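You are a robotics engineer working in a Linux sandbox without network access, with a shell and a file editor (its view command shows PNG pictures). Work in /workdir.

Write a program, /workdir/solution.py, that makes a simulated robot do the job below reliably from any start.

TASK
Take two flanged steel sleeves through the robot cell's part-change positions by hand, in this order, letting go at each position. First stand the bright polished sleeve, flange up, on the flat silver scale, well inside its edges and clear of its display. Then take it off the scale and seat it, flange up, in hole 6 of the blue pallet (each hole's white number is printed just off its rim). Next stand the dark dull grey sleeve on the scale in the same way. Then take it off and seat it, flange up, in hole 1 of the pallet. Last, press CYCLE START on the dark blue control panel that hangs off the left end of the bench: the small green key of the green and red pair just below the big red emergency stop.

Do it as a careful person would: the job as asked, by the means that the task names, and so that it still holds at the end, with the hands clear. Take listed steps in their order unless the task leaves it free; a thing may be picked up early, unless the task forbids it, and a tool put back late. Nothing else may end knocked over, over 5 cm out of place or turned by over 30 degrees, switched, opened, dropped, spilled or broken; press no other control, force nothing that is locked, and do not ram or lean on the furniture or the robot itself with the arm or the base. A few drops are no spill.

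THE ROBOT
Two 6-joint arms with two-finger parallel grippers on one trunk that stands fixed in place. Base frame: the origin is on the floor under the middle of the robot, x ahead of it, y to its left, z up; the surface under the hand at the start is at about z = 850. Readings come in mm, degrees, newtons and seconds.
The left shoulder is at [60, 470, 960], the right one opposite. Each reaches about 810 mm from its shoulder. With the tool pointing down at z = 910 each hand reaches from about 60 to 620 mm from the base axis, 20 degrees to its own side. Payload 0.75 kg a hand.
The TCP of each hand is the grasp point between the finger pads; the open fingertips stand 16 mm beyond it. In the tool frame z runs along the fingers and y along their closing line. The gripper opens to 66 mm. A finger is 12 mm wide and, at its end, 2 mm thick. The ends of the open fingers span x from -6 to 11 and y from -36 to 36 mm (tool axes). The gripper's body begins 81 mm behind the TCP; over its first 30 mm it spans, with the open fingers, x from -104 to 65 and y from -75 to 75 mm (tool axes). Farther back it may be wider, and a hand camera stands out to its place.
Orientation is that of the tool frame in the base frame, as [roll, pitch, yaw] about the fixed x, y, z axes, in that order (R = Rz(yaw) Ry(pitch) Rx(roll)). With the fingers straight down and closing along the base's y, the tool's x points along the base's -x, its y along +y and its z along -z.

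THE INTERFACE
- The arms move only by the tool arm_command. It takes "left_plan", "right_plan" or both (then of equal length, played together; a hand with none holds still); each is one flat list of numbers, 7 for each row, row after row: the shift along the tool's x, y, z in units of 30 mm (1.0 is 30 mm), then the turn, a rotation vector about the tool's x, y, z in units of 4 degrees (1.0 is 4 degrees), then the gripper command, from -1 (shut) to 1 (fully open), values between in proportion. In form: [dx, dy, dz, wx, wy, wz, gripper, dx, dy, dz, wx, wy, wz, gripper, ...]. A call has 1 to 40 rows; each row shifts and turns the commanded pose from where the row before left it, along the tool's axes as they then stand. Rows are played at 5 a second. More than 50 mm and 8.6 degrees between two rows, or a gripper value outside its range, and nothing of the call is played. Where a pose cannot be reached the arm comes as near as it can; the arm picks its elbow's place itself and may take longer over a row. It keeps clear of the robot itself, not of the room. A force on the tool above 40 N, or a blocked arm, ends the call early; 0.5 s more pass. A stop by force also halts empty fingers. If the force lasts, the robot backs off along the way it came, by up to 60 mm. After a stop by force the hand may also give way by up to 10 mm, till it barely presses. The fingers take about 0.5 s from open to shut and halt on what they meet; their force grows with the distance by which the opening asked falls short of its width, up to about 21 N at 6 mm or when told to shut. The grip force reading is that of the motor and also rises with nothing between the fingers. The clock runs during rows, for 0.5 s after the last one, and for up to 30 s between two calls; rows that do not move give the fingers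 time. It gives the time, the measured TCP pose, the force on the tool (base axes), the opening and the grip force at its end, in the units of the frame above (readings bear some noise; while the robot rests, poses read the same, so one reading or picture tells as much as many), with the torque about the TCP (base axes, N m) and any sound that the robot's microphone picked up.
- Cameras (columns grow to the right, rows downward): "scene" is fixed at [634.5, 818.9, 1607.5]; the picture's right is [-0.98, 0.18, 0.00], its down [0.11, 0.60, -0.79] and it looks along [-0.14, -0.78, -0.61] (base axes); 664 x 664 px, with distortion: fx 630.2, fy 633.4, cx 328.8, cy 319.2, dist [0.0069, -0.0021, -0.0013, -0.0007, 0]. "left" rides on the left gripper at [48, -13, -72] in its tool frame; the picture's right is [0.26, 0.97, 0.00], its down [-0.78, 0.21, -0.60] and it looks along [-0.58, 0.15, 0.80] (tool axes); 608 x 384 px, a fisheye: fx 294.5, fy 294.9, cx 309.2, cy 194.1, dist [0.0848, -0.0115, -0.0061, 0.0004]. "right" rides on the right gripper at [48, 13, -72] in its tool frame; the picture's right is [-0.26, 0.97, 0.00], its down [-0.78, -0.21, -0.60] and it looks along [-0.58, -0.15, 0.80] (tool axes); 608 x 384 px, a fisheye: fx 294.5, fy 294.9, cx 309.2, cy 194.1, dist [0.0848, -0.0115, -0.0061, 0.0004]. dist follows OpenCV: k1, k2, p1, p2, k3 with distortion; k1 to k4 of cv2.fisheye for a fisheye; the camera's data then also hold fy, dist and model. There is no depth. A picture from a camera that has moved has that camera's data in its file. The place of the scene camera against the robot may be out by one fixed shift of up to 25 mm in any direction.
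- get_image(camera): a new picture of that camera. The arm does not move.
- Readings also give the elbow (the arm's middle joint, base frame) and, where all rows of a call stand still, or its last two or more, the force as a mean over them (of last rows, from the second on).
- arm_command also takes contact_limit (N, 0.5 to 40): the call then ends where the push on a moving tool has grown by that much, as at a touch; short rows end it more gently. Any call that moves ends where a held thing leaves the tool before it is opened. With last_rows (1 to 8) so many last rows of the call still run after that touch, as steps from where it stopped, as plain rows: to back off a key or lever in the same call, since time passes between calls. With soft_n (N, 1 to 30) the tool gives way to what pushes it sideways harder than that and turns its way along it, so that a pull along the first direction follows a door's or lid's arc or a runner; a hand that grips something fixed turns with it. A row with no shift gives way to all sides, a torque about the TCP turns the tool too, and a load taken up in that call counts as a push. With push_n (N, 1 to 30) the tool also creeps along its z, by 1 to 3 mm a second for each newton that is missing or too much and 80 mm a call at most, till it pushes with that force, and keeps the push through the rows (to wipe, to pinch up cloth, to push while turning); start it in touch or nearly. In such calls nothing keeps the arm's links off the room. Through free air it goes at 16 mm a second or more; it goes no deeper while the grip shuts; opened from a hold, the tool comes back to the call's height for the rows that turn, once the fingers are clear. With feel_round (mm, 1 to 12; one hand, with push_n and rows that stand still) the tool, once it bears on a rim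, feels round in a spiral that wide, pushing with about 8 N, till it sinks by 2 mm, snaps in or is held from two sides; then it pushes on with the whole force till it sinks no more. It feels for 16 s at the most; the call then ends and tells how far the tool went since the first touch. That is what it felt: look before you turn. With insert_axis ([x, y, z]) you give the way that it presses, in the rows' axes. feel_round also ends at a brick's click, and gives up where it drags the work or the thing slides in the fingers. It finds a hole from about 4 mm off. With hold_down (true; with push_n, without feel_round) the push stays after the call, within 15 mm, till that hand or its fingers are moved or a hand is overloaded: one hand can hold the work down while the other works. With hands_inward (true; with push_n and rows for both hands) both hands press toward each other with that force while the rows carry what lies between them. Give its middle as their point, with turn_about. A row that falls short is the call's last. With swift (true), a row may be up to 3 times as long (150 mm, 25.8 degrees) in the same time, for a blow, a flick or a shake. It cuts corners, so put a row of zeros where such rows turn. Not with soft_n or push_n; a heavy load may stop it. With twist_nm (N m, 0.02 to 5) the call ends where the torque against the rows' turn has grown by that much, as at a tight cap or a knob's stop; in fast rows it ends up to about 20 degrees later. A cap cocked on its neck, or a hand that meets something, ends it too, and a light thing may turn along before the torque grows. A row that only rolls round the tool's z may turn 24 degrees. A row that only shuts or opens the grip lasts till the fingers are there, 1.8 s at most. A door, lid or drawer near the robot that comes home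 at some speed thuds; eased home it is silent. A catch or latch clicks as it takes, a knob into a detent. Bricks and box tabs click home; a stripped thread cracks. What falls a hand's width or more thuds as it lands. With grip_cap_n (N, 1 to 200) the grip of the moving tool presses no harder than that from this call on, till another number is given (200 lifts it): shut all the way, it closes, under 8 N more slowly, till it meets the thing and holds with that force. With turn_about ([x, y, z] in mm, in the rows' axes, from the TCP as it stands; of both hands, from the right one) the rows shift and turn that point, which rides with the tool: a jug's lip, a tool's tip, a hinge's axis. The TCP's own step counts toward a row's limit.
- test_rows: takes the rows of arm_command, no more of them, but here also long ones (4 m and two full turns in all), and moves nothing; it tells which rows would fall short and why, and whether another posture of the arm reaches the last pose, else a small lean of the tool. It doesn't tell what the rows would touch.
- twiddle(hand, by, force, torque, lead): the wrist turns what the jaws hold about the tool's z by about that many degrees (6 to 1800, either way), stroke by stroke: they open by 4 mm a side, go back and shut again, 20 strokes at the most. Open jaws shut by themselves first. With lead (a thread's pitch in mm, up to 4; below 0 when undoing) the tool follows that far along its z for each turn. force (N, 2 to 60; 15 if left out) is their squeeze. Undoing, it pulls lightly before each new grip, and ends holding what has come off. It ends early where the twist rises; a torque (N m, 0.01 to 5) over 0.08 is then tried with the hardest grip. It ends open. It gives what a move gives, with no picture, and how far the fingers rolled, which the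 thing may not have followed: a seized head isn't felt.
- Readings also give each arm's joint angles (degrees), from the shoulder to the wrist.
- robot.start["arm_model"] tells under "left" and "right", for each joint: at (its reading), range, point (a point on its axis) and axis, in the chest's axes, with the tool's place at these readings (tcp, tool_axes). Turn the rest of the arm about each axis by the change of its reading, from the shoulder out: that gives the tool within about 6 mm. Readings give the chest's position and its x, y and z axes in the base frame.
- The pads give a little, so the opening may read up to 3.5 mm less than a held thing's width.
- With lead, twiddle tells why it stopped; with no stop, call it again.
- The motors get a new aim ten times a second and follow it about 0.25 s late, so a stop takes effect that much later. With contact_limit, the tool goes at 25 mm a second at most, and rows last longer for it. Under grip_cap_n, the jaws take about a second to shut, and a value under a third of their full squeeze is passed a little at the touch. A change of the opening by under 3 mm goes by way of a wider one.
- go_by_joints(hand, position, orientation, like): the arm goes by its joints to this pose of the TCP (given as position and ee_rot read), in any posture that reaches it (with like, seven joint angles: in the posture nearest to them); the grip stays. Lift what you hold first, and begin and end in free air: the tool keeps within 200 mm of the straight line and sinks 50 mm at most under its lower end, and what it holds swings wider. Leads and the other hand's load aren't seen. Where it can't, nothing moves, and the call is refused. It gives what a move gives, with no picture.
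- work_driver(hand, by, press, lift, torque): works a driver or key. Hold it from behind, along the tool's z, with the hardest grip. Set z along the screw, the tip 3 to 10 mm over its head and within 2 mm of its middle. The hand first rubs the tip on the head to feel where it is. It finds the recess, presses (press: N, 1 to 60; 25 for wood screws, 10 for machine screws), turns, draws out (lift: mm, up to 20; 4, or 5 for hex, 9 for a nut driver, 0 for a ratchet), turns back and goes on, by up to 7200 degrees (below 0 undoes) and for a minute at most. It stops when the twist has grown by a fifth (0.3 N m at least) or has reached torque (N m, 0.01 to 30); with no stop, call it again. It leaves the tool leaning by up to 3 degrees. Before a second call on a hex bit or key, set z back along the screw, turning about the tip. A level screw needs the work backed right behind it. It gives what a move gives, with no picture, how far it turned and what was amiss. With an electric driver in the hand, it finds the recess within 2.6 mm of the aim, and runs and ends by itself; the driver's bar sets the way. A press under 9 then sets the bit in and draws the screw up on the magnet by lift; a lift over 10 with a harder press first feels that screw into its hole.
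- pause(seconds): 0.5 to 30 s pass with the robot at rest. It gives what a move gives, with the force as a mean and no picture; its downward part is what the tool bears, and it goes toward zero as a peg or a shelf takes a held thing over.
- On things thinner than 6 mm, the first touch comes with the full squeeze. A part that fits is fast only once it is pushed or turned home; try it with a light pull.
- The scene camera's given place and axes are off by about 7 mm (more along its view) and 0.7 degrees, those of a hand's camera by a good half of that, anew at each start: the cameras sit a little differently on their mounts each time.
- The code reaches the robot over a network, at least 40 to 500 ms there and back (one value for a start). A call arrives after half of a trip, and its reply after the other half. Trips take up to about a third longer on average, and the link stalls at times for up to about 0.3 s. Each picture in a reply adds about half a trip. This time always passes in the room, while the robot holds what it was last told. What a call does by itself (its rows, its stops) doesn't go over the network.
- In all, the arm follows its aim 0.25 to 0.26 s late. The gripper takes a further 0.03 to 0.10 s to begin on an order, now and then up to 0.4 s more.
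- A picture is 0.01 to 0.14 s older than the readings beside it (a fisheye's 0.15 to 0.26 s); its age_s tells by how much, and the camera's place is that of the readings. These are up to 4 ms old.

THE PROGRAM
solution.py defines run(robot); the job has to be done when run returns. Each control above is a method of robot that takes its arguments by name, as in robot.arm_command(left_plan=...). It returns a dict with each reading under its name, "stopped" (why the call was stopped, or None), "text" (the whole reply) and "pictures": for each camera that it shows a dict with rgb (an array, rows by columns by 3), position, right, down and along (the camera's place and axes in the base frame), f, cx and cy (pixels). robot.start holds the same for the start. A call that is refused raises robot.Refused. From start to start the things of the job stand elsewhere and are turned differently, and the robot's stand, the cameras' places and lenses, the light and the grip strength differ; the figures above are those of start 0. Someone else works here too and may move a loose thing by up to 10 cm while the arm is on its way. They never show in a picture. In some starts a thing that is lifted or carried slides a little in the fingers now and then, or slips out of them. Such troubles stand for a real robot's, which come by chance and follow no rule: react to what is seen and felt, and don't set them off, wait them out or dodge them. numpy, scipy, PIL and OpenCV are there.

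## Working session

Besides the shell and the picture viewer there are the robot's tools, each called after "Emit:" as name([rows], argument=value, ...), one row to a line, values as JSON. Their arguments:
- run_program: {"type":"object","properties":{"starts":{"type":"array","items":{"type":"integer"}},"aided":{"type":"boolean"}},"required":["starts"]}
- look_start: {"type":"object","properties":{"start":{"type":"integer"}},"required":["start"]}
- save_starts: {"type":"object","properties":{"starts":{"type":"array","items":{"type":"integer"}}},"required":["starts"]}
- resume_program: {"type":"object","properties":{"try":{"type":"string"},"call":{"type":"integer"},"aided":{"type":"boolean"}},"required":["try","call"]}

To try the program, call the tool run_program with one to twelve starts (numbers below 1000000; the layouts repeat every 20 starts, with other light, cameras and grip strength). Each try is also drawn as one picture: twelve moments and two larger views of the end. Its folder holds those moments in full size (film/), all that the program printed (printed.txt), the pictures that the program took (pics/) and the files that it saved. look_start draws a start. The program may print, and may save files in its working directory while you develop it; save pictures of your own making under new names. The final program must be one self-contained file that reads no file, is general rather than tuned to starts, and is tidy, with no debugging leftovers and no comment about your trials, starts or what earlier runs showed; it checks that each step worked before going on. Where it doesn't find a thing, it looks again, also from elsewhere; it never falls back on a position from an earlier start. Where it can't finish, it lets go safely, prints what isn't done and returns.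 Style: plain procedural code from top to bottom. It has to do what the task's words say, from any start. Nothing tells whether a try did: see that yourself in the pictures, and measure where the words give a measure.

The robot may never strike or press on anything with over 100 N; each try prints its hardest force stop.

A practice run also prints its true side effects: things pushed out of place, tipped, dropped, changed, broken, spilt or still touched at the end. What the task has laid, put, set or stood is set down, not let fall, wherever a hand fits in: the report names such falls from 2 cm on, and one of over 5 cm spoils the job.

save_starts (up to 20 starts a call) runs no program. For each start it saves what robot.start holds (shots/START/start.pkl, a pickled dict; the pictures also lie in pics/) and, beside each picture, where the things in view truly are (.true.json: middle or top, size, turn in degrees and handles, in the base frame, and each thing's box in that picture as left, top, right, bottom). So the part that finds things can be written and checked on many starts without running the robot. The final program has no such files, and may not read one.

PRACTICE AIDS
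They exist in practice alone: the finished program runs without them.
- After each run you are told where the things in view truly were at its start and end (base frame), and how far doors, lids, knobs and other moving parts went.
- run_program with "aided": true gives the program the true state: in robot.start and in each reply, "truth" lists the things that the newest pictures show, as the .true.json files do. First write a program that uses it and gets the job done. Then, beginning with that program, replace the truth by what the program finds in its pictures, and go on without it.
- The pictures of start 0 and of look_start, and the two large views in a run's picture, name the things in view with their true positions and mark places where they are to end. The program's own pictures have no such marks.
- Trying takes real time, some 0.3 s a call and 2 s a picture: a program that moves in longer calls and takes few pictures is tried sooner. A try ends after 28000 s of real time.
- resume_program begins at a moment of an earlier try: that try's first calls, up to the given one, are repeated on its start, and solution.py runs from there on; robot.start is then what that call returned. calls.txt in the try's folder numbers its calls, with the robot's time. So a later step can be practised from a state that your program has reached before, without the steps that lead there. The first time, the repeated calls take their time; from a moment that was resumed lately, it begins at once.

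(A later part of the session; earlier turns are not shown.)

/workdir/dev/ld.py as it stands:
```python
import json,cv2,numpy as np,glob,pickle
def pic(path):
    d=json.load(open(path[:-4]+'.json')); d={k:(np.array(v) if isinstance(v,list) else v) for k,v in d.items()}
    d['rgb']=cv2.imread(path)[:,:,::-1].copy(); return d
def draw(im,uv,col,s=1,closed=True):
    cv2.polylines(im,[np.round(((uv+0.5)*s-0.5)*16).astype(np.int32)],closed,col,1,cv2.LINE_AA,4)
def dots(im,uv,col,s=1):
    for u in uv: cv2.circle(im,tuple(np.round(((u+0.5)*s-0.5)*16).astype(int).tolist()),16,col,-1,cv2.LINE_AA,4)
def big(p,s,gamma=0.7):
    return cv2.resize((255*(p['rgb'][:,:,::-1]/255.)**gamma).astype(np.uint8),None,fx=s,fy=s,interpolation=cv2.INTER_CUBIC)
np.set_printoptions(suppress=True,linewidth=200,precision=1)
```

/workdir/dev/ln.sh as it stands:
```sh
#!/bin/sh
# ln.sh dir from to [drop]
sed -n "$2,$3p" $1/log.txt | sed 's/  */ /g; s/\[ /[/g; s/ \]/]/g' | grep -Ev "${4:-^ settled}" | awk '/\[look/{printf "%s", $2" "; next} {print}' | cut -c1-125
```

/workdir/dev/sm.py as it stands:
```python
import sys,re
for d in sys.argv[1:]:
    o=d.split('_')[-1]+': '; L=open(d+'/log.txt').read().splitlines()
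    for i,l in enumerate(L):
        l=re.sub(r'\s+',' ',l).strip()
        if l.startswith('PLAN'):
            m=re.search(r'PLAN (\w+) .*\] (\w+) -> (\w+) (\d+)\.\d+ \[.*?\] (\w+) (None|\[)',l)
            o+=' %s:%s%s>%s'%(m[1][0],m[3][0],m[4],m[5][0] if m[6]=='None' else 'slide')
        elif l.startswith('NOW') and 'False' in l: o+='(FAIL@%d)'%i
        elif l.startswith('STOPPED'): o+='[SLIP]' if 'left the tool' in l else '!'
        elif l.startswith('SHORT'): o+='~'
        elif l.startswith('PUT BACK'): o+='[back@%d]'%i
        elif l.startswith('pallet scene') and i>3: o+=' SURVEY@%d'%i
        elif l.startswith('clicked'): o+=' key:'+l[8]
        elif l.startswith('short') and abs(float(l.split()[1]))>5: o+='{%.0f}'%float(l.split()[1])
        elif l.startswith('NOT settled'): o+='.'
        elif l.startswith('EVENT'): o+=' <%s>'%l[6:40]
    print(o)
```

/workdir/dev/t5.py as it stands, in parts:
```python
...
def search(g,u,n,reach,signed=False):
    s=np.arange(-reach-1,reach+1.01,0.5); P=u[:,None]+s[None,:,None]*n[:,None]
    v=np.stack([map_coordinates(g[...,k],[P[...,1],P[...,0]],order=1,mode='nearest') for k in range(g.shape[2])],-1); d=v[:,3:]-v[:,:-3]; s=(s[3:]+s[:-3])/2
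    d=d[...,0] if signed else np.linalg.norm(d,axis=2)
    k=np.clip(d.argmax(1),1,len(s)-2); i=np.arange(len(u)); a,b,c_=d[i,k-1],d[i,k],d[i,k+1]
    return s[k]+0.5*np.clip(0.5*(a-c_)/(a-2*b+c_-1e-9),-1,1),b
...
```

Emit:
run_program(starts=[40,43,44,45,47,50,51])

```text
start 40: the program ran to its end; ended at 669 s after 398 calls; force stops 1, the hardest at 40 N; side effects: none; picture: runs/017_start40/film.png
truly, at the start (base frame, mm): polished sleeve middle [483.0, 124.0, 881.0], turned -126.0 degrees; bench scale pan top [379.0, -190.0, 868.0], turned -90.0 degrees; pallet nest 6 top [311.0, -38.0, 858.0], turned -90.0 degrees; dull sleeve middle [627.0, 99.0, 881.0], turned -159.0 degrees; pallet nest 1 top [391.0, 118.0, 858.0], turned -90.0 degrees; cycle start key middle [830.0, 374.0, 1118.0], slid to -0.0 (shut 0.0, open 2.0); bench scale tare button middle [275.0, -245.0, 869.0], slid to -0.0 (shut 0.0, open 2.0); path clear button middle [590.0, -488.0, 916.0], slid to -0.0 (shut 0.0, open 4.0); path selector middle [605.0, -435.0, 919.0], turned to 40.0 degrees (shut 0.0, open 120.0); fixture key middle [537.0, -240.0, 941.0], turned -90.0 degrees; touch pad five middle [585.0, -340.0, 911.0], slid to -0.0 (shut 0.0, open 5.0); plain spare fixture key middle [521.0, -240.0, 909.0], turned to 0.0 degrees (shut 0.0, open 80.0); bench scale middle [361.0, -190.0, 859.0], turned -90.0 degrees
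truly, at the end (base frame, mm): polished sleeve middle [311.0, -39.0, 889.0], turned -144.0 degrees; bench scale pan top [379.0, -190.0, 868.0], turned -90.0 degrees; pallet nest 6 top [311.0, -38.0, 858.0], turned -90.0 degrees; dull sleeve middle [392.0, 118.0, 889.0], turned -175.0 degrees; pallet nest 1 top [391.0, 118.0, 858.0], turned -90.0 degrees; cycle start key middle [830.0, 374.0, 1118.0], slid to -0.0 (shut 0.0, open 2.0); bench scale tare button middle [275.0, -245.0, 869.0], slid to -0.0 (shut 0.0, open 2.0); path clear button middle [590.0, -488.0, 916.0], slid to -0.0 (shut 0.0, open 4.0); path selector middle [605.0, -435.0, 919.0], turned to 40.0 degrees (shut 0.0, open 120.0); fixture key middle [537.0, -240.0, 941.0], turned -90.0 degrees; touch pad five middle [585.0, -340.0, 911.0], slid to -0.0 (shut 0.0, open 5.0); plain spare fixture key middle [521.0, -240.0, 909.0], turned to 0.0 degrees (shut 0.0, open 80.0); bench scale middle [361.0, -190.0, 859.0], turned -90.0 degrees
truly, parts that move: cycle start key slides from 0 (shut) to 2 (open) mm: -0 at the start, -0 to 1.6 on the way, -0 at the end; bench scale tare button slides from 0 (shut) to 2 (open) mm: -0 at the start, -0 to -0 on the way, -0 at the end; path clear button slides from 0 (shut) to 4 (open) mm: -0 at the start, -0 to -0 on the way, -0 at the end; path selector turns from 0 (shut) to 120 (open) degrees: 40 at the start, 40 to 40 on the way, 40 at the end; touch pad five slides from 0 (shut) to 5 (open) mm: -0 at the start, -0 to -0 on the way, -0 at the end; plain spare fixture key turns from 0 (shut) to 80 (open) degrees: 0 at the start, 0 to 0 on the way, 0 at the end; touch pad one slides from 0 (shut) to 5 (open) mm: -0 at the start, -0 to -0 on the way, -0 at the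 end; touch pad three slides from 0 (shut) to 5 (open) mm: -0 at the start, -0 to -0 on the way, -0 at the end

start 43: the program ran to its end; ended at 709 s after 407 calls; force stops 0; side effects: none; picture: runs/017_start43/film.png
truly, at the start (base frame, mm): polished sleeve middle [454.0, 151.0, 881.0], turned -50.0 degrees; bench scale pan top [362.0, -190.0, 868.0], turned -90.0 degrees; pallet nest 6 top [294.0, -38.0, 858.0], turned -90.0 degrees; dull sleeve middle [596.0, 80.0, 881.0], turned -9.0 degrees; pallet nest 1 top [374.0, 118.0, 858.0], turned -90.0 degrees; cycle start key middle [830.0, 374.0, 1118.0], slid to -0.0 (shut 0.0, open 2.0); bench scale tare button middle [258.0, -245.0, 869.0], slid to -0.0 (shut 0.0, open 2.0); path clear button middle [590.0, -488.0, 916.0], slid to -0.0 (shut 0.0, open 4.0); path selector middle [605.0, -435.0, 919.0], turned to 40.0 degrees (shut 0.0, open 120.0); fixture key middle [537.0, -240.0, 941.0], turned -90.0 degrees; fixture key ring middle [521.0, -240.0, 930.0], turned to 0.0 degrees (shut 0.0, open 360.0); touch pad five middle [585.0, -340.0, 911.0], slid to -0.0 (shut 0.0, open 5.0); fixture key switch middle [551.0, -240.0, 941.0], turned to -0.0 degrees (shut 0.0, open 90.0); plain spare fixture key middle [521.0, -240.0, 909.0], turned to 0.0 degrees (shut 0.0, open 80.0); bench scale middle [344.0, -190.0, 859.0], turned -90.0 degrees; parts pallet middle [334.0, 40.0, 865.0], turned -90.0 degrees
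truly, at the end (base frame, mm): polished sleeve middle [294.0, -37.0, 889.0], turned -69.0 degrees; bench scale pan top [362.0, -190.0, 868.0], turned -90.0 degrees; pallet nest 6 top [294.0, -38.0, 858.0], turned -90.0 degrees; dull sleeve middle [375.0, 118.0, 889.0], turned -26.0 degrees; pallet nest 1 top [374.0, 118.0, 858.0], turned -90.0 degrees; cycle start key middle [830.0, 374.0, 1118.0], slid to -0.0 (shut 0.0, open 2.0); bench scale tare button middle [258.0, -245.0, 869.0], slid to -0.0 (shut 0.0, open 2.0); path clear button middle [590.0, -488.0, 916.0], slid to -0.0 (shut 0.0, open 4.0); path selector middle [605.0, -435.0, 919.0], turned to 40.0 degrees (shut 0.0, open 120.0); fixture key middle [537.0, -240.0, 941.0], turned -90.0 degrees; touch pad five middle [585.0, -340.0, 911.0], slid to -0.0 (shut 0.0, open 5.0); fixture key switch middle [551.0, -240.0, 941.0], turned to -0.0 degrees (shut 0.0, open 90.0); plain spare fixture key middle [521.0, -240.0, 909.0], turned to 0.0 degrees (shut 0.0, open 80.0); bench scale middle [344.0, -190.0, 859.0], turned -90.0 degrees
truly, parts that move: cycle start key slides from 0 (shut) to 2 (open) mm: -0 at the start, -0 to 1.6 on the way, -0 at the end; bench scale tare button slides from 0 (shut) to 2 (open) mm: -0 at the start, -0 to -0 on the way, -0 at the end; path clear button slides from 0 (shut) to 4 (open) mm: -0 at the start, -0 to -0 on the way, -0 at the end; path selector turns from 0 (shut) to 120 (open) degrees: 40 at the start, 40 to 40 on the way, 40 at the end; fixture key ring turns from 0 (shut) to 360 (open) degrees: 0 at the start, 0 to 0 on the way, 0 at the end; touch pad five slides from 0 (shut) to 5 (open) mm: -0 at the start, -0 to -0 on the way, -0 at the end; fixture key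 switch turns from 0 (shut) to 90 (open) degrees: -0 at the start, -0 to -0 on the way, -0 at the end; plain spare fixture key turns from 0 (shut) to 80 (open) degrees: 0 at the start, 0 to 0 on the way, 0 at the end

start 44: the program ran to its end; ended at 605 s after 401 calls; force stops 0; side effects: none; picture: runs/017_start44/film.png
truly, at the start (base frame, mm): polished sleeve middle [412.0, 131.0, 881.0], turned -147.0 degrees; bench scale pan top [368.0, -262.0, 868.0], turned -90.0 degrees; pallet nest 6 top [300.0, -110.0, 858.0], turned -90.0 degrees; dull sleeve middle [491.0, 14.0, 881.0], turned -54.0 degrees; pallet nest 1 top [380.0, 46.0, 858.0], turned -90.0 degrees; cycle start key middle [780.0, 374.0, 1118.0], slid to -0.0 (shut 0.0, open 2.0); bench scale tare button middle [264.0, -317.0, 869.0], slid to -0.0 (shut 0.0, open 2.0); path clear button middle [540.0, -488.0, 916.0], slid to -0.0 (shut 0.0, open 4.0); path selector middle [555.0, -435.0, 919.0], turned to 40.0 degrees (shut 0.0, open 120.0); fixture key middle [487.0, -240.0, 941.0], turned -90.0 degrees; touch pad five middle [535.0, -340.0, 911.0], slid to -0.0 (shut 0.0, open 5.0); bench scale middle [350.0, -262.0, 859.0], turned -90.0 degrees; fixture key ring middle [471.0, -240.0, 930.0], turned to 0.0 degrees (shut 0.0, open 360.0); fixture key switch middle [501.0, -240.0, 941.0], turned to -0.0 degrees (shut 0.0, open 90.0); plain spare fixture key middle [471.0, -240.0, 909.0], turned to 0.0 degrees (shut 0.0, open 80.0); touch pad six middle [655.0, -360.0, 991.0], slid to -0.0 (shut 0.0, open 5.0)
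truly, at the end (base frame, mm): polished sleeve middle [301.0, -108.0, 889.0], turned -168.0 degrees; bench scale pan top [368.0, -262.0, 868.0], turned -90.0 degrees; pallet nest 6 top [300.0, -110.0, 858.0], turned -90.0 degrees; dull sleeve middle [381.0, 46.0, 889.0], turned -63.0 degrees; pallet nest 1 top [380.0, 46.0, 858.0], turned -90.0 degrees; cycle start key middle [780.0, 374.0, 1118.0], slid to -0.0 (shut 0.0, open 2.0); bench scale tare button middle [264.0, -317.0, 869.0], slid to -0.0 (shut 0.0, open 2.0); path clear button middle [540.0, -488.0, 916.0], slid to -0.0 (shut 0.0, open 4.0); path selector middle [555.0, -435.0, 919.0], turned to 40.0 degrees (shut 0.0, open 120.0); fixture key middle [487.0, -240.0, 941.0], turned -90.0 degrees; bench scale middle [350.0, -262.0, 859.0], turned -90.0 degrees; touch pad five middle [535.0, -340.0, 911.0], slid to -0.0 (shut 0.0, open 5.0); plain spare fixture key middle [471.0, -240.0, 909.0], turned to 0.0 degrees (shut 0.0, open 80.0); touch pad six middle [655.0, -360.0, 991.0], slid to -0.0 (shut 0.0, open 5.0); touch pad three middle [585.0, -240.0, 961.0], slid to -0.0 (shut 0.0, open 5.0)
truly, parts that move: cycle start key slides from 0 (shut) to 2 (open) mm: -0 at the start, -0 to 1.6 on the way, -0 at the end; bench scale tare button slides from 0 (shut) to 2 (open) mm: -0 at the start, -0 to -0 on the way, -0 at the end; path clear button slides from 0 (shut) to 4 (open) mm: -0 at the start, -0 to -0 on the way, -0 at the end; path selector turns from 0 (shut) to 120 (open) degrees: 40 at the start, 40 to 40 on the way, 40 at the end; touch pad five slides from 0 (shut) to 5 (open) mm: -0 at the start, -0 to -0 on the way, -0 at the end; fixture key ring turns from 0 (shut) to 360 (open) degrees: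 0 at the start, 0 to 0 on the way, 0 at the end; fixture key switch turns from 0 (shut) to 90 (open) degrees: -0 at the start, -0 to -0 on the way, -0 at the end; plain spare fixture key turns from 0 (shut) to 80 (open) degrees: 0 at the start, 0 to 0 on the way, 0 at the end

start 45: the program ran to its end; ended at 559 s after 374 calls; force stops 1, the hardest at 40 N; side effects: none; picture: runs/017_start45/film.png
truly, at the start (base frame, mm): polished sleeve middle [534.0, 178.0, 881.0], turned -166.0 degrees; bench scale pan top [418.0, -195.0, 868.0], turned -90.0 degrees; pallet nest 6 top [350.0, -43.0, 858.0], turned -90.0 degrees; dull sleeve middle [616.0, 57.0, 881.0], turned 88.0 degrees; pallet nest 1 top [430.0, 113.0, 858.0], turned -90.0 degrees; cycle start key middle [830.0, 424.0, 1118.0], slid to -0.0 (shut 0.0, open 2.0); bench scale tare button middle [314.0, -250.0, 869.0], slid to -0.0 (shut 0.0, open 2.0); path clear button middle [590.0, -438.0, 916.0], slid to -0.0 (shut 0.0, open 4.0); path selector middle [605.0, -385.0, 919.0], turned to 40.0 degrees (shut 0.0, open 120.0); bench scale middle [400.0, -195.0, 859.0], turned -90.0 degrees; touch pad five middle [585.0, -290.0, 911.0], slid to -0.0 (shut 0.0, open 5.0); fixture key middle [537.0, -190.0, 941.0], turned -90.0 degrees; plain spare fixture key middle [521.0, -190.0, 909.0], turned to 0.0 degrees (shut 0.0, open 80.0)
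truly, at the end (base frame, mm): polished sleeve middle [350.0, -44.0, 889.0], turned 173.0 degrees; bench scale pan top [418.0, -195.0, 868.0], turned -90.0 degrees; pallet nest 6 top [350.0, -43.0, 858.0], turned -90.0 degrees; dull sleeve middle [430.0, 112.0, 889.0], turned 85.0 degrees; pallet nest 1 top [430.0, 113.0, 858.0], turned -90.0 degrees; cycle start key middle [830.0, 424.0, 1118.0], slid to -0.0 (shut 0.0, open 2.0); bench scale tare button middle [314.0, -250.0, 869.0], slid to -0.0 (shut 0.0, open 2.0); path clear button middle [590.0, -438.0, 916.0], slid to -0.0 (shut 0.0, open 4.0); path selector middle [605.0, -385.0, 919.0], turned to 40.0 degrees (shut 0.0, open 120.0); bench scale middle [400.0, -195.0, 859.0], turned -90.0 degrees; touch pad five middle [585.0, -290.0, 911.0], slid to -0.0 (shut 0.0, open 5.0); fixture key middle [537.0, -190.0, 941.0], turned -90.0 degrees; plain spare fixture key middle [521.0, -190.0, 909.0], turned to 0.0 degrees (shut 0.0, open 80.0)
truly, parts that move: cycle start key slides from 0 (shut) to 2 (open) mm: -0 at the start, -0 to 1.6 on the way, -0 at the end; bench scale tare button slides from 0 (shut) to 2 (open) mm: -0 at the start, -0 to -0 on the way, -0 at the end; path clear button slides from 0 (shut) to 4 (open) mm: -0 at the start, -0 to -0 on the way, -0 at the end; path selector turns from 0 (shut) to 120 (open) degrees: 40 at the start, 40 to 40 on the way, 40 at the end; touch pad five slides from 0 (shut) to 5 (open) mm: -0 at the start, -0 to -0 on the way, -0 at the end; plain spare fixture key turns from 0 (shut) to 80 (open) degrees: 0 at the start, 0 to 0 on the way, 0 at the end; touch pad one slides from 0 (shut) to 5 (open) mm: -0 at the start, -0 to -0 on the way, -0 at the end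; touch pad three slides from 0 (shut) to 5 (open) mm: -0 at the start, -0 to -0 on the way, -0 at the end

start 47: the program ran to its end; ended at 661 s after 410 calls; force stops 1, the hardest at 40 N; side effects: none; picture: runs/017_start47/film.png
truly, at the start (base frame, mm): polished sleeve middle [510.0, 114.0, 881.0], turned -44.0 degrees; bench scale pan top [418.0, -209.0, 868.0], turned -90.0 degrees; pallet nest 6 top [350.0, -57.0, 858.0], turned -90.0 degrees; dull sleeve middle [606.0, 79.0, 881.0], turned -146.0 degrees; pallet nest 1 top [430.0, 99.0, 858.0], turned -90.0 degrees; cycle start key middle [830.0, 324.0, 1118.0], slid to -0.0 (shut 0.0, open 2.0); bench scale tare button middle [314.0, -264.0, 869.0], slid to -0.0 (shut 0.0, open 2.0); fixture key middle [537.0, -290.0, 941.0], turned -90.0 degrees; fixture key ring middle [521.0, -290.0, 930.0], turned to 0.0 degrees (shut 0.0, open 360.0); fixture key switch middle [551.0, -290.0, 941.0], turned to -0.0 degrees (shut 0.0, open 90.0); plain spare fixture key middle [521.0, -290.0, 909.0], turned to 0.0 degrees (shut 0.0, open 80.0); path clear button middle [590.0, -538.0, 916.0], slid to -0.0 (shut 0.0, open 4.0); touch pad five middle [585.0, -390.0, 911.0], slid to -0.0 (shut 0.0, open 5.0); path selector middle [605.0, -485.0, 919.0], turned to 40.0 degrees (shut 0.0, open 120.0); bench scale middle [400.0, -209.0, 859.0], turned -90.0 degrees; touch pad three middle [635.0, -290.0, 961.0], slid to -0.0 (shut 0.0, open 5.0)
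truly, at the end (base frame, mm): polished sleeve middle [351.0, -57.0, 889.0], turned -62.0 degrees; bench scale pan top [418.0, -209.0, 868.0], turned -90.0 degrees; pallet nest 6 top [350.0, -57.0, 858.0], turned -90.0 degrees; dull sleeve middle [430.0, 99.0, 889.0], turned -155.0 degrees; pallet nest 1 top [430.0, 99.0, 858.0], turned -90.0 degrees; cycle start key middle [830.0, 324.0, 1118.0], slid to -0.0 (shut 0.0, open 2.0); bench scale tare button middle [314.0, -264.0, 869.0], slid to -0.0 (shut 0.0, open 2.0); fixture key middle [537.0, -290.0, 941.0], turned -90.0 degrees; fixture key ring middle [521.0, -290.0, 930.0], turned to 0.0 degrees (shut 0.0, open 360.0); fixture key switch middle [551.0, -290.0, 941.0], turned to -0.0 degrees (shut 0.0, open 90.0); plain spare fixture key middle [521.0, -290.0, 909.0], turned to 0.0 degrees (shut 0.0, open 80.0); path clear button middle [590.0, -538.0, 916.0], slid to -0.0 (shut 0.0, open 4.0); touch pad five middle [585.0, -390.0, 911.0], slid to -0.0 (shut 0.0, open 5.0); path selector middle [605.0, -485.0, 919.0], turned to 40.0 degrees (shut 0.0, open 120.0); bench scale middle [400.0, -209.0, 859.0], turned -90.0 degrees; touch pad three middle [635.0, -290.0, 961.0], slid to -0.0 (shut 0.0, open 5.0)
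truly, parts that move: cycle start key slides from 0 (shut) to 2 (open) mm: -0 at the start, -0 to 1.6 on the way, -0 at the end; bench scale tare button slides from 0 (shut) to 2 (open) mm: -0 at the start, -0 to -0 on the way, -0 at the end; fixture key ring turns from 0 (shut) to 360 (open) degrees: 0 at the start, 0 to 0 on the way, 0 at the end; fixture key switch turns from 0 (shut) to 90 (open) degrees: -0 at the start, -0 to -0 on the way, -0 at the end; plain spare fixture key turns from 0 (shut) to 80 (open) degrees: 0 at the start, 0 to 0 on the way, 0 at the end; path clear button slides from 0 (shut) to 4 (open) mm: -0 at the start, -0 to -0 on the way, -0 at the end; touch pad five slides from 0 (shut) to 5 (open) mm: -0 at the start, -0 to -0 on the way, -0 at the end; path selector turns from 0 (shut) to 120 (open) degrees: 40 at the start, 40 to 40 on the way, 40 at the end

start 50: the program ran to its end; ended at 626 s after 374 calls; force stops 1, the hardest at 41 N; side effects: none; picture: runs/017_start50/film.png
truly, at the start (base frame, mm): polished sleeve middle [459.0, 156.0, 881.0], turned 42.0 degrees; bench scale pan top [356.0, -190.0, 868.0], turned -90.0 degrees; pallet nest 6 top [288.0, -38.0, 858.0], turned -90.0 degrees; dull sleeve middle [517.0, -32.0, 881.0], turned -154.0 degrees; pallet nest 1 top [368.0, 118.0, 858.0], turned -90.0 degrees; cycle start key middle [830.0, 374.0, 1118.0], slid to -0.0 (shut 0.0, open 2.0); bench scale tare button middle [252.0, -245.0, 869.0], slid to -0.0 (shut 0.0, open 2.0); path clear button middle [590.0, -488.0, 916.0], slid to -0.0 (shut 0.0, open 4.0); path selector middle [605.0, -435.0, 919.0], turned to 40.0 degrees (shut 0.0, open 120.0); fixture key middle [537.0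, -240.0, 941.0], turned -90.0 degrees; plain spare fixture key middle [521.0, -240.0, 909.0], turned to 0.0 degrees (shut 0.0, open 80.0); bench scale middle [338.0, -190.0, 859.0], turned -90.0 degrees
truly, at the end (base frame, mm): polished sleeve middle [287.0, -36.0, 889.0], turned 18.0 degrees; bench scale pan top [356.0, -190.0, 868.0], turned -90.0 degrees; pallet nest 6 top [288.0, -38.0, 858.0], turned -90.0 degrees; dull sleeve middle [368.0, 118.0, 889.0], turned -154.0 degrees; pallet nest 1 top [368.0, 118.0, 858.0], turned -90.0 degrees; cycle start key middle [830.0, 374.0, 1118.0], slid to -0.0 (shut 0.0, open 2.0); bench scale tare button middle [252.0, -245.0, 869.0], slid to -0.0 (shut 0.0, open 2.0); path clear button middle [590.0, -488.0, 916.0], slid to -0.0 (shut 0.0, open 4.0); path selector middle [605.0, -435.0, 919.0], turned to 40.0 degrees (shut 0.0, open 120.0); fixture key middle [537.0, -240.0, 941.0], turned -90.0 degrees; touch pad five middle [585.0, -340.0, 911.0], slid to -0.0 (shut 0.0, open 5.0); plain spare fixture key middle [521.0, -240.0, 909.0], turned to 0.0 degrees (shut 0.0, open 80.0); bench scale middle [338.0, -190.0, 859.0], turned -90.0 degrees
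truly, parts that move: cycle start key slides from 0 (shut) to 2 (open) mm: -0 at the start, -0 to 1.6 on the way, -0 at the end; bench scale tare button slides from 0 (shut) to 2 (open) mm: -0 at the start, -0 to -0 on the way, -0 at the end; path clear button slides from 0 (shut) to 4 (open) mm: -0 at the start, -0 to -0 on the way, -0 at the end; path selector turns from 0 (shut) to 120 (open) degrees: 40 at the start, 40 to 40 on the way, 40 at the end; plain spare fixture key turns from 0 (shut) to 80 (open) degrees: 0 at the start, 0 to 0 on the way, 0 at the end; touch pad one slides from 0 (shut) to 5 (open) mm: -0 at the start, -0 to -0 on the way, -0 at the end; touch pad three slides from 0 (shut) to 5 (open) mm: -0 at the start, -0 to -0 on the way, -0 at the end; fixture key ring turns from 0 (shut) to 360 (open) degrees: 0 at the start, 0 to 0 on the way, 0 at the end

start 51: the program ran to its end; ended at 439 s after 251 calls; force stops 0; side effects: raw on the floor; picture: runs/017_start51/film.png
truly, at the start (base frame, mm): polished sleeve middle [498.0, 125.0, 881.0], turned -80.0 degrees; bench scale pan top [418.0, -175.0, 868.0], turned -90.0 degrees; pallet nest 6 top [350.0, -23.0, 858.0], turned -90.0 degrees; dull sleeve middle [633.0, 108.0, 881.0], turned 80.0 degrees; pallet nest 1 top [430.0, 133.0, 858.0], turned -90.0 degrees; cycle start key middle [830.0, 324.0, 1118.0], slid to -0.0 (shut 0.0, open 2.0); fixture key middle [537.0, -290.0, 941.0], turned -90.0 degrees; bench scale tare button middle [314.0, -230.0, 869.0], slid to -0.0 (shut 0.0, open 2.0); fixture key switch middle [551.0, -290.0, 941.0], turned to -0.0 degrees (shut 0.0, open 90.0); plain spare fixture key middle [521.0, -290.0, 909.0], turned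 to 0.0 degrees (shut 0.0, open 80.0); path clear button middle [590.0, -538.0, 916.0], slid to -0.0 (shut 0.0, open 4.0); touch pad five middle [585.0, -390.0, 911.0], slid to -0.0 (shut 0.0, open 5.0); path selector middle [605.0, -485.0, 919.0], turned to 40.0 degrees (shut 0.0, open 120.0); touch pad three middle [635.0, -290.0, 961.0], slid to -0.0 (shut 0.0, open 5.0); bench scale middle [400.0, -175.0, 859.0], turned -90.0 degrees; touch pad six middle [705.0, -410.0, 991.0], slid to -0.0 (shut 0.0, open 5.0)
truly, at the end (base frame, mm): polished sleeve middle [349.0, -24.0, 889.0], turned -97.0 degrees; bench scale pan top [418.0, -175.0, 868.0], turned -90.0 degrees; pallet nest 6 top [350.0, -23.0, 858.0], turned -90.0 degrees; pallet nest 1 top [430.0, 133.0, 858.0], turned -90.0 degrees; cycle start key middle [830.0, 324.0, 1118.0], slid to -0.0 (shut 0.0, open 2.0); fixture key middle [537.0, -290.0, 941.0], turned -90.0 degrees; bench scale tare button middle [314.0, -230.0, 869.0], slid to -0.0 (shut 0.0, open 2.0); fixture key switch middle [551.0, -290.0, 941.0], turned to -0.0 degrees (shut 0.0, open 90.0); plain spare fixture key middle [521.0, -290.0, 909.0], turned to 0.0 degrees (shut 0.0, open 80.0); path clear button middle [590.0, -538.0, 916.0], slid to -0.0 (shut 0.0, open 4.0); touch pad five middle [585.0, -390.0, 911.0], slid to -0.0 (shut 0.0, open 5.0); path selector middle [605.0, -485.0, 919.0], turned to 40.0 degrees (shut 0.0, open 120.0); touch pad three middle [635.0, -290.0, 961.0], slid to -0.0 (shut 0.0, open 5.0); bench scale middle [400.0, -175.0, 859.0], turned -90.0 degrees; touch pad six middle [705.0, -410.0, 991.0], slid to -0.0 (shut 0.0, open 5.0)
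truly, parts that move: cycle start key slides from 0 (shut) to 2 (open) mm: -0 at the start, -0 to -0 on the way, -0 at the end; bench scale tare button slides from 0 (shut) to 2 (open) mm: -0 at the start, -0 to -0 on the way, -0 at the end; fixture key switch turns from 0 (shut) to 90 (open) degrees: -0 at the start, -0 to -0 on the way, -0 at the end; plain spare fixture key turns from 0 (shut) to 80 (open) degrees: 0 at the start, 0 to 0 on the way, 0 at the end; path clear button slides from 0 (shut) to 4 (open) mm: -0 at the start, -0 to -0 on the way, -0 at the end; touch pad five slides from 0 (shut) to 5 (open) mm: -0 at the start, -0 to -0 on the way, -0 at the end; path selector turns from 0 (shut) to 120 (open) degrees: 40 at the start, 40 to 40 on the way, 40 at the end; touch pad three slides from 0 (shut) to 5 (open) mm: -0 at the start, -0 to -0 on the way, -0 at the end
Stopped, because a sleeve was not found standing. Not done: stand the dull sleeve on the scale; seat the dull sleeve in hole 1; check both seats; press CYCLE START.
```

```bash
cd /workdir && python3 dev/sm.py runs/017_*; grep -n "STOPPED\|SOUND" runs/017_start51/log.txt | cut -c1-200; wc -l runs/017_start51/log.txt
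```

```text
start40:  p:l19>p p:r19>s p:r15>6. d:l47>slide d:l31>p. d:r28>s d:r29>p d:l15>1 SURVEY@280 d:l15>1.! key:T
start43:  p:l16>p SURVEY@23 p:l31>p p:r18>s p:r15>6 d:l42>slide d:l27>p d:r37>s d:r28>p d:l15>1 key:T
start44:  p:l16>p p:r20>s p:r15>6(FAIL@134) SURVEY@135 d:l39>slide. d:l28>p d:r20>s d:r32>1[back@265](FAIL@286) SURVEY@287 d:l16>1. key:T
start45:  p:l25>p p:r25>s p:r15>6. d:l52>slide. d:l31>p d:r31>s d:r36>p d:l17>1! key:T
start47:  p:l30>p p:r23>s p:r15>6. d:l45>slide. d:l31>p d:r31>s d:r32>p d:l21>1 SURVEY@278 d:l21>1! key:T
start50:  p:l16>p p:r15>s p:r15>6 d:l47>slide d:l31>p. d:r34>s. d:r33>p d:l15>1! key:T
start51:  p:l21>p SURVEY@21 p:l40>p p:r28>s p:r15>6{18} d:l48>slide(FAIL@210) SURVEY@211
207:SOUND heard: thud
208:SOUND heard: thud
228 runs/017_start51/log.txt
```

```bash
cd /workdir && sh dev/ln.sh runs/017_start51 175 228; tail -12 runs/017_start51/calls.txt | cut -c1-150
```

```text
 lower [0.3 -0.2 -31.5] lag [-1.7 -2.3 -11.6] [-13. -18.5 -9.] 57.20
 lower [-1.2 -1.2 -31.] lag [-0.4 -1.2 -8.1] [1.2 2. 0.3] 57.20
 lower [-1. -0.8 -26.6] lag [0.1 -0.9 -8.5] [2.5 5.1 1.8] 57.20
 lower [-0.6 0. -22.3] lag [0.2 -1.2 -8.8] [3.4 5.4 1.4] 57.20
 lower [-0.2 0. -20.3] lag [0.2 -1.2 -6.8] [2.4 3.6 2.1] 57.20
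 lower [-0.1 0.1 -15.2] lag [0.2 -1.4 -7.9] [-3.1 -5.3 -2.8] 57.20
 lower [-0.4 -0.1 -13.2] lag [0.5 -1.3 -5.9] [1.8 2.4 1.9] 57.20
 lower [-0.2 0.3 -9.] lag [0.5 -1.6 -6.1] [2.8 2.7 2.1] 57.20
 lower [-0.3 0. -5.4] lag [0.7 -1.5 -5.7] [2.4 2.8 1.6] 57.20
 lower [-0.6 0. -0.9] lag [1.2 -1.6 -6.2] [2.1 3.2 1.3] 57.20
 lower [-0.4 0.5 2.3] lag [1.3 -2.1 -5.4] [3.2 3.7 6.] 57.20
 lower [-1.2 -0.6 2.3] lag [2.3 -1.3 -1.4] [3.2 4.6 8.7] 57.20
short -2.32
26  sight [347.4 -16.2 918.4] [0.4 -0.5 0.1] sh 0.67 n 236 off [0.1 0.6 -2.3]
 align 6 [386.4 62.1 878.3] [-0.2 -0.3 0.8] sh 1.00 n 184 off [-0. 0.5 -2.4]
NOW polished True [346.7 -17.5 920.7] 6
PLAN dull [630.9 115.7 913.7] bench -> left 48.00 [426.8 23.1 942.8] pallet [554.6 163.4 913.7]
27  sight [631.6 116.6 912.4] [-0.4 -0.7 -0.4] sh 0.87 n 182 off [0.7 0.9 -1.3]
28  sight [631. 117.7 911.4] [-0.2 -0.2 -0.] sh 0.89 n 233 off [0.5 0.5 -0.3]
grasp off [-0.2 -0.6 -0.3] reach 537.24
opening 55.90
 slide [-76.3 45.6 0.] lag [0.5 -0.8 0.1] [4.5 -4.1 6.7] 55.90 [0. 0. 0.]
 slide [-58.9 34.2 0.] lag [2. -0.6 -11.7] [18.2 -12.3 -0.3] 55.90 [-0.5 -0.7 -0.4]
 slide [-40.8 22.2 0.] lag [2.9 0.3 -11.9] [16. -10. -0.5] 55.90 [-0.1 0.1 -0.]
 slide [-21.2 10.2 0.] lag [2.6 1.8 -12.2] [16.3 -10.5 -0.2] 55.90 [-0.2 -0.3 -0.1]
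 slide [-2.2 0.1 0.] lag [3.5 2.4 -12.] [16.4 -8.5 -1.] 55.90 [0.3 0.2 -0.6]
SOUND heard: thud
SOUND heard: thud
29  sight [558.2 164.8 929.9] [2. 0.8 -0.4] sh 0.35 n 221 off [1.4 1.5 16.1]
NOW dull False [556.8 163.3 913.7] bench
pallet scene [386.8 61.2 880.1] [0.5 -0.9 0.6] sh 0.87 n 276
30 pallet right [386.5 61.8 880.9] [-0.1 -0. 0.7] sh 0.93 n 251
31 scale [398.8 -169.2 869.1] [0.5 -0.8 0.6] sh 0.95 n 194 match 0.847 display 0.034
twist right [-1.4 0.7 0.5] shift [0.3 0.6 0.3]
32 pallet left [380.2 61.3 879.7] [0.3 0.9 -0.2] sh 0.84 n 267
twist left [1.5 -2. 0.7] shift [-3. 7.1 0.1]
 flange [351.7 -25.8 908.8] [-1.5 -3.4 0.2] sh 0.84 n 238 rings 0.671 shine -0.042
 flange [340.3 -10.3 929.6] [1.7 -1.2 -0.2] sh 0.80 n 238 rings 0.654 shine -0.042
33  flange [345.8 -15.6 922.2] [-0.7 0.9 -0.2] sh 0.70 n 237 rings 0.807 shine -0.017
34 35 36 37 
240 416.0 s arm_command
241 416.2 s get_image
242 418.1 s arm_command
243 421.0 s arm_command
244 422.2 s arm_command
245 422.4 s get_image
246 426.8 s arm_command
247 427.9 s arm_command
248 428.2 s get_image
249 432.0 s arm_command
250 437.9 s arm_command
251 439.1 s arm_command
```

View /workdir/runs/017_start51/film.png

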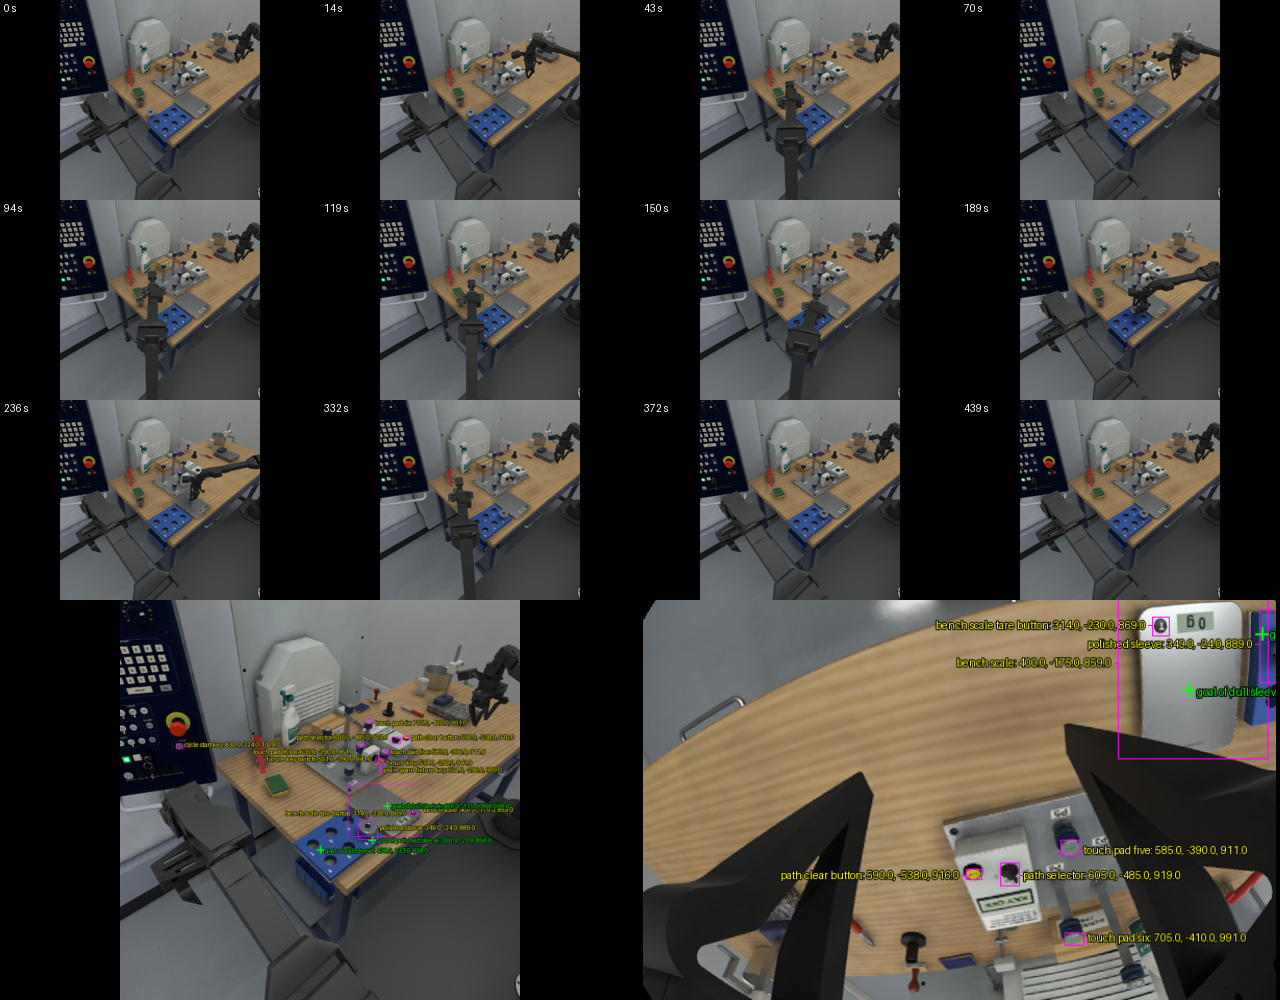

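```bash
cd /workdir && cat dev/rv.py | head -60; ls runs/017_start51/pics | grep png | tail -16
```

```text
import sys,glob,pickle; sys.path.insert(0,'/workdir/dev')
from ld import *; from sheet import sheet
def load(path='/workdir/solution.py'):
    g={}; exec(open(path).read().replace('open("log.txt", "w")','open("/dev/null", "w")'),g); return g
def looks(d):
    L=pickle.load(open(d+'/looks.pkl','rb')); F=[f for f in sorted(glob.glob(d+'/pics/*.png')) if 'scene' not in f and '000_' not in f]
    assert len(L)==len(F),(len(L),len(F)); return list(zip(L,F))
def view(g,d,n):
    l,f=looks(d)[n]; v=g['hand_view'](l['hand'],pic(f),l['mount'],l['opening'],l['twist'],l['shift']); v['file']=f; v['held']=l['held']; return v
if __name__=='__main__':
    sheet([looks(a.split(':')[0])[int(a.split(':')[1])][1] for a in sys.argv[1:]],'/workdir/dev/z.png',2)
200_right.png
206_right.png
223_right.png
230_left.png
236_left.png
251_left.png
256_scene.png
257_scene.png
260_right.png
264_right.png
271_left.png
274_left.png
277_left.png
281_left.png
285_left.png
288_left.png
```

```bash
cd /workdir && python3 dev/rv.py runs/017_start51:27 runs/017_start51:29 runs/017_start51:32 runs/017_start51:34
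```

```text
(no output)
```

View /workdir/dev/z.png

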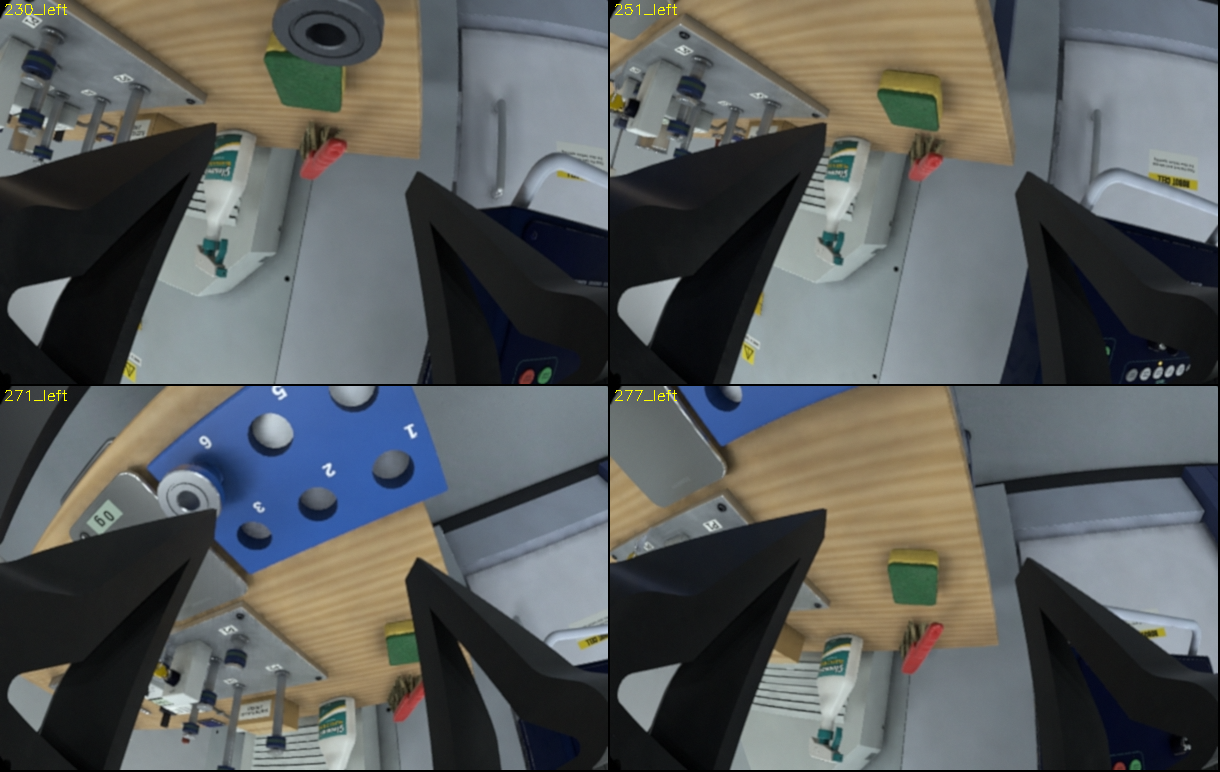

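```bash
cd /workdir && for s in 40 45 47 50; do grep -n -B3 -A1 STOPPED runs/017_start$s/log.txt | cut -c1-190; echo; done; sh dev/ln.sh runs/017_start40 272 281; echo; sh dev/ln.sh runs/017_start47 272 279; echo; sh dev/ln.sh runs/017_start44 126 135
```

```text
379-    advance [-0.5 -0.4 10.8] lag [13.8  2.  -0.8] [ -6.    0.5 -21. ]
380-    advance [-0.9  0.2  9.3] lag [14.5  1.7 -0.9] [ -5.4  -0.  -20.3]
381-SOUND heard: click
382:STOPPED stopped in row 2 (left hand): the force on the tool passed its limit at 40 N (the readings [ 817.9  378.5 1120.2] [-10.5   1.8  -1.1]
383-clicked True

351-    advance [-0.  -0.3 10.8] lag [13.   3.3 -0.7] [ -5.3  -3.7 -20.6]
352-    advance [-0.5 -0.1  9.7] lag [13.5  3.3 -1.1] [ -5.5  -2.5 -21.4]
353-SOUND heard: click
354:STOPPED stopped in row 2 (left hand): the force on the tool passed its limit at 40 N (the readings [ 813.4  443.4 1122.5] [-3.   0.9  0.6]
355-clicked True

373-    advance [-0.   2.2 11.8] lag [14.2 -0.3 -1.4] [ -3.1  -1.9 -36.2]
374-    advance [ 0.7  1.2 10.3] lag [13.5 -0.9 -1.5] [ -4.6   1.  -28.8]
375-SOUND heard: click
376:STOPPED stopped in row 2 (left hand): the force on the tool passed its limit at 40 N (the readings [ 816.6  322.1 1116.9] [11.5 -2.1  2.2]
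377-clicked True

354-    advance [-0.2  0.1  4.7] lag [13.7  1.4  1. ] [ -6.3  -6.4 -20.6]
355-SOUND heard: click
356-SOUND heard: click, click, click
357:STOPPED stopped in row 2 (left hand): the force on the tool passed its limit at 41 N (the readings [ 812.7  375.2 1119.3] [-13.7   3.6  -1.6]
358-clicked True

 lower [-0.2 -1.8 0.3] lag [1. -0.2 -1.5] [2.9 8. 10.7] 57.60
short -0.27
33  sight [350.5 41.7 942.8] [0.1 -0. -0.2] sh 0.71 n 235 off [-0.4 1. 0.3]
 align pallet [350.5 40.4 880.1] [-0.2 -0.2 -0.6] sh 0.97 n 149 off [-0.4 -0.3 -0.4]
NOW dull True [351. 41.6 943.1] pallet
PLAN dull [351. 41.6 943.1] pallet -> left 15.00 [391.5 118.4 920.5] 1 None
34  sight [350.2 41.7 943.3] [-0.6 0.5 0.1] sh 0.59 n 238 off [-0.8 0.1 0.2]
pallet scene [350.9 41. 881.] [0.3 0.4 -0.4] sh 0.80 n 276

33  sight [395.7 21.3 940.3] [0.3 -0.5 -0.] sh 0.67 n 236 off [3.5 1.6 0.8]
 align pallet [392.2 19.2 878.] [-0.4 -0. 0.3] sh 0.96 n 139 off [-0. -0.5 0.4]
NOW dull True [395.2 21.1 939.6] pallet
PLAN dull [395.2 21.1 939.6] pallet -> left 21.00 [431.3 98.2 917.5] 1 None
34  sight [395.3 21.5 940.1] [-0.4 -0.3 0.2] sh 0.60 n 236 off [0.2 0.4 0.4]
pallet scene [392.1 19.4 878.3] [-0.6 -0.3 0.6] sh 0.86 n 276

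 lower [0.1 -0.3 -10.3] lag [0.2 -0.5 -1.6] [0.7 2.5 3.5] 56.40
 lower [0.1 0.6 -5.7] lag [0.1 -1.2 -2.2] [-0.6 -1.5 0.7] 56.40
 lower [-0.1 -0.1 -1.8] lag [0.2 -0.9 -2.1] [1.8 1.6 1.9] 56.40
 lower [0.8 0.2 2.2] lag [-0.6 -1.1 -2.1] [-1.7 -0.8 1.5] 56.40
 lower [-0.2 -0.8 2.4] lag [-0.1 -0.2 1.7] [-1.5 -0.6 8.3] 56.40
 lower [-1.2 -2.3 2.4] lag [0.9 1.3 5.7] [-0.3 1.3 14.2] 56.40
short -2.43
18  sight [303.1 -101.6 915.3] [1.1 -0.4 0.] sh 0.59 n 224 off [3.5 2.2 -2.7]
NOW polished False [299.6 -103.8 918.1] 6
```

```bash
cd /workdir && sh dev/ln.sh runs/017_start44 232 287 "^ settled|lift"
```

```text
 lower [-0.2 0.2 -12.3] lag [-0.8 -2.3 0.3] [0.1 -1.8 0.4] 56.10
 lower [-0.4 -0.6 -9.1] lag [-0.4 -1.7 1.1] [1.4 0. 3.6] 56.10
 lower [0.3 -0.3 -4.8] lag [-0.8 -1.6 0.8] [2.5 0.1 4.2] 56.10
 lower [-0.2 -0.6 -1.2] lag [-0.5 -1.1 1.2] [2. 0.1 2.9] 56.10
 lower [-0.7 -0.8 0.2] lag [0.2 -0.6 3.8] [0.8 2.1 9.5] 56.10
 lower [-2. -1.7 0.1] lag [1.9 0.8 7.9] [1. 1.9 12.8] 56.10
short -0.12
34  sight [370. -265. 925.9] [-1.3 0.7 0.] sh 0.69 n 236 off [0.7 -1.5 -0.3]
 align scale [353. -261.2 864.8] [0.5 -0.9 0.5] sh 0.96 n 105 off [1.8 2.3 0.6]
NOW dull True [369.4 -265.1 925.7] scale
PLAN dull [369.4 -265.1 925.7] scale -> right 32.00 [380.4 52.9 915.4] 1 None
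35  sight [368.8 -264.1 926.2] [0.2 -0.3 -0.3] sh 0.69 n 200 off [-0.6 1. 0.5]
 align scale [349.3 -263.5 865.8] [0.3 0.1 0.6] sh 0.96 n 93 off [-2. -0.1 1.6]
36  sight [369. -263.3 924.3] [0.3 0. 0.3] sh 0.82 n 236 off [-1.3 1.1 0.]
grasp off [0.5 -0.6 0.4] reach 298.27
opening 56.10
carried [380.6 50.2 956.3] lag [-0.1 -4.4 -14.1] 56.10 reach 532.81
37  held [379.9 48.4 958.6] [1.8 -1.8 24.1] sh 0.96 n 204 tool [0.1 -0.4 -3.3]
 align 1 [337.7 -28.7 874.1] [0. -0.5 0.] sh 1.00 n 20 off [-2.5 -3.7 -1.3]
PUT BACK [340.3 14. 937.4]
carried [342.2 12.6 934.7] lag [1.4 -3.1 -31.9] 56.10 reach 490.68
38  held [341.9 10.7 937.5] [-0.6 0.4 26.3] sh 0.91 n 205 tool [0.2 -0.4 -3.4]
 align pallet [339.2 -29.1 873.1] [0.7 -0. 0.9] sh 0.93 n 92 off [-1. -4.1 -2.2]
 lower [0.9 -1.7 -15.3] lag [0.5 -1.4 -30.8] [12.8 21.3 -5.1] 56.10
 lower [1.3 -0.9 -12.8] lag [-0.5 -1.1 -29.3] [11.4 19.6 -4.4] 56.10
 lower [1.5 -0.1 -9.7] lag [-1.5 -1.4 -28.4] [10.2 19.6 -4.3] 56.10
 lower [-0.8 -0. -9.3] lag [-0.1 -1.4 -24.8] [7.7 14.4 -3.4] 56.10
 lower [-0.8 -0.2 -8.6] lag [-0.1 -1.2 -21.5] [7.3 13.9 -3.2] 56.10
 lower [-0.6 -0.3 -7.] lag [-0.3 -1.1 -19.1] [6.6 12.4 -2.2] 56.10
 lower [0.1 -0. -5.8] lag [-0.7 -1.2 -16.3] [2.2 6.4 -2.3] 56.10
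 lower [-0.2 -0.1 -4.5] lag [-0.4 -1.1 -13.6] [3.7 8.7 0.3] 56.10
 lower [0.8 1.2 -3.3] lag [-1.3 -2.3 -10.8] [-4.8 -7.9 -5.2] 56.10
 lower [0.3 0.5 -3.3] lag [-0.8 -1.6 -6.8] [-0.6 0.9 0.6] 56.10
 lower [-0.2 0.3 -0.6] lag [-0.3 -1.4 -5.5] [1. 3.5 3.1] 56.10
 lower [0. -0.1 -0.5] lag [-0.4 -1.2 -1.6] [0. 0.3 4.] 56.10
 lower [-0.5 -1.2 -0.6] lag [0.1 -0.1 2.5] [1.2 3.3 8.8] 56.10
short 0.56
NOW dull False [340.3 14. 937.4] pallet
```

```bash
cd /workdir && cat runs/01[3-7]_*/log.txt | grep "^   sight" | sed 's/\[ */[/g' | python3 -c "
import sys,re,numpy as np
R=[]
for l in sys.stdin:
    m=re.search(r'sh ([\d.]+) n (\d+) off \[(.*)\]',l); R.append((float(m[1]),int(m[2]),np.linalg.norm([float(x) for x in m[3].split()]).round(1)))
R.sort(); print(len(R)); print(R[:45])"; python3 dev/rv.py runs/017_start44:37 runs/017_start40:34
```

```text
420
[(0.12, 238, np.float64(9.4)), (0.13, 237, np.float64(7.4)), (0.19, 234, np.float64(7.1)), (0.19, 236, np.float64(4.8)), (0.3, 239, np.float64(9.2)), (0.32, 236, np.float64(11.4)), (0.35, 221, np.float64(16.2)), (0.56, 232, np.float64(1.0)), (0.59, 224, np.float64(4.9)), (0.59, 238, np.float64(0.8)), (0.6, 224, np.float64(3.3)), (0.6, 236, np.float64(0.6)), (0.61, 219, np.float64(2.3)), (0.61, 223, np.float64(2.1)), (0.61, 224, np.float64(2.2)), (0.61, 236, np.float64(1.8)), (0.62, 224, np.float64(2.4)), (0.62, 224, np.float64(3.9)), (0.62, 226, np.float64(2.3)), (0.62, 226, np.float64(3.9)), (0.62, 235, np.float64(2.9)), (0.62, 236, np.float64(0.8)), (0.62, 238, np.float64(1.6)), (0.62, 239, np.float64(1.0)), (0.62, 239, np.float64(1.3)), (0.63, 235, np.float64(1.5)), (0.63, 238, np.float64(0.2)), (0.63, 238, np.float64(2.4)), (0.64, 224, np.float64(1.1)), (0.64, 236, np.float64(2.0)), (0.64, 239, np.float64(2.5)), (0.65, 222, np.float64(1.9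)), (0.65, 225, np.float64(3.6)), (0.65, 226, np.float64(2.4)), (0.65, 233, np.float64(1.4)), (0.65, 237, np.float64(0.7)), (0.65, 238, np.float64(2.0)), (0.65, 239, np.float64(2.5)), (0.66, 222, np.float64(0.4)), (0.66, 222, np.float64(4.5)), (0.66, 224, np.float64(2.5)), (0.66, 224, np.float64(3.9)), (0.66, 226, np.float64(3.6)), (0.66, 227, np.float64(2.0)), (0.66, 227, np.float64(3.5))]
```

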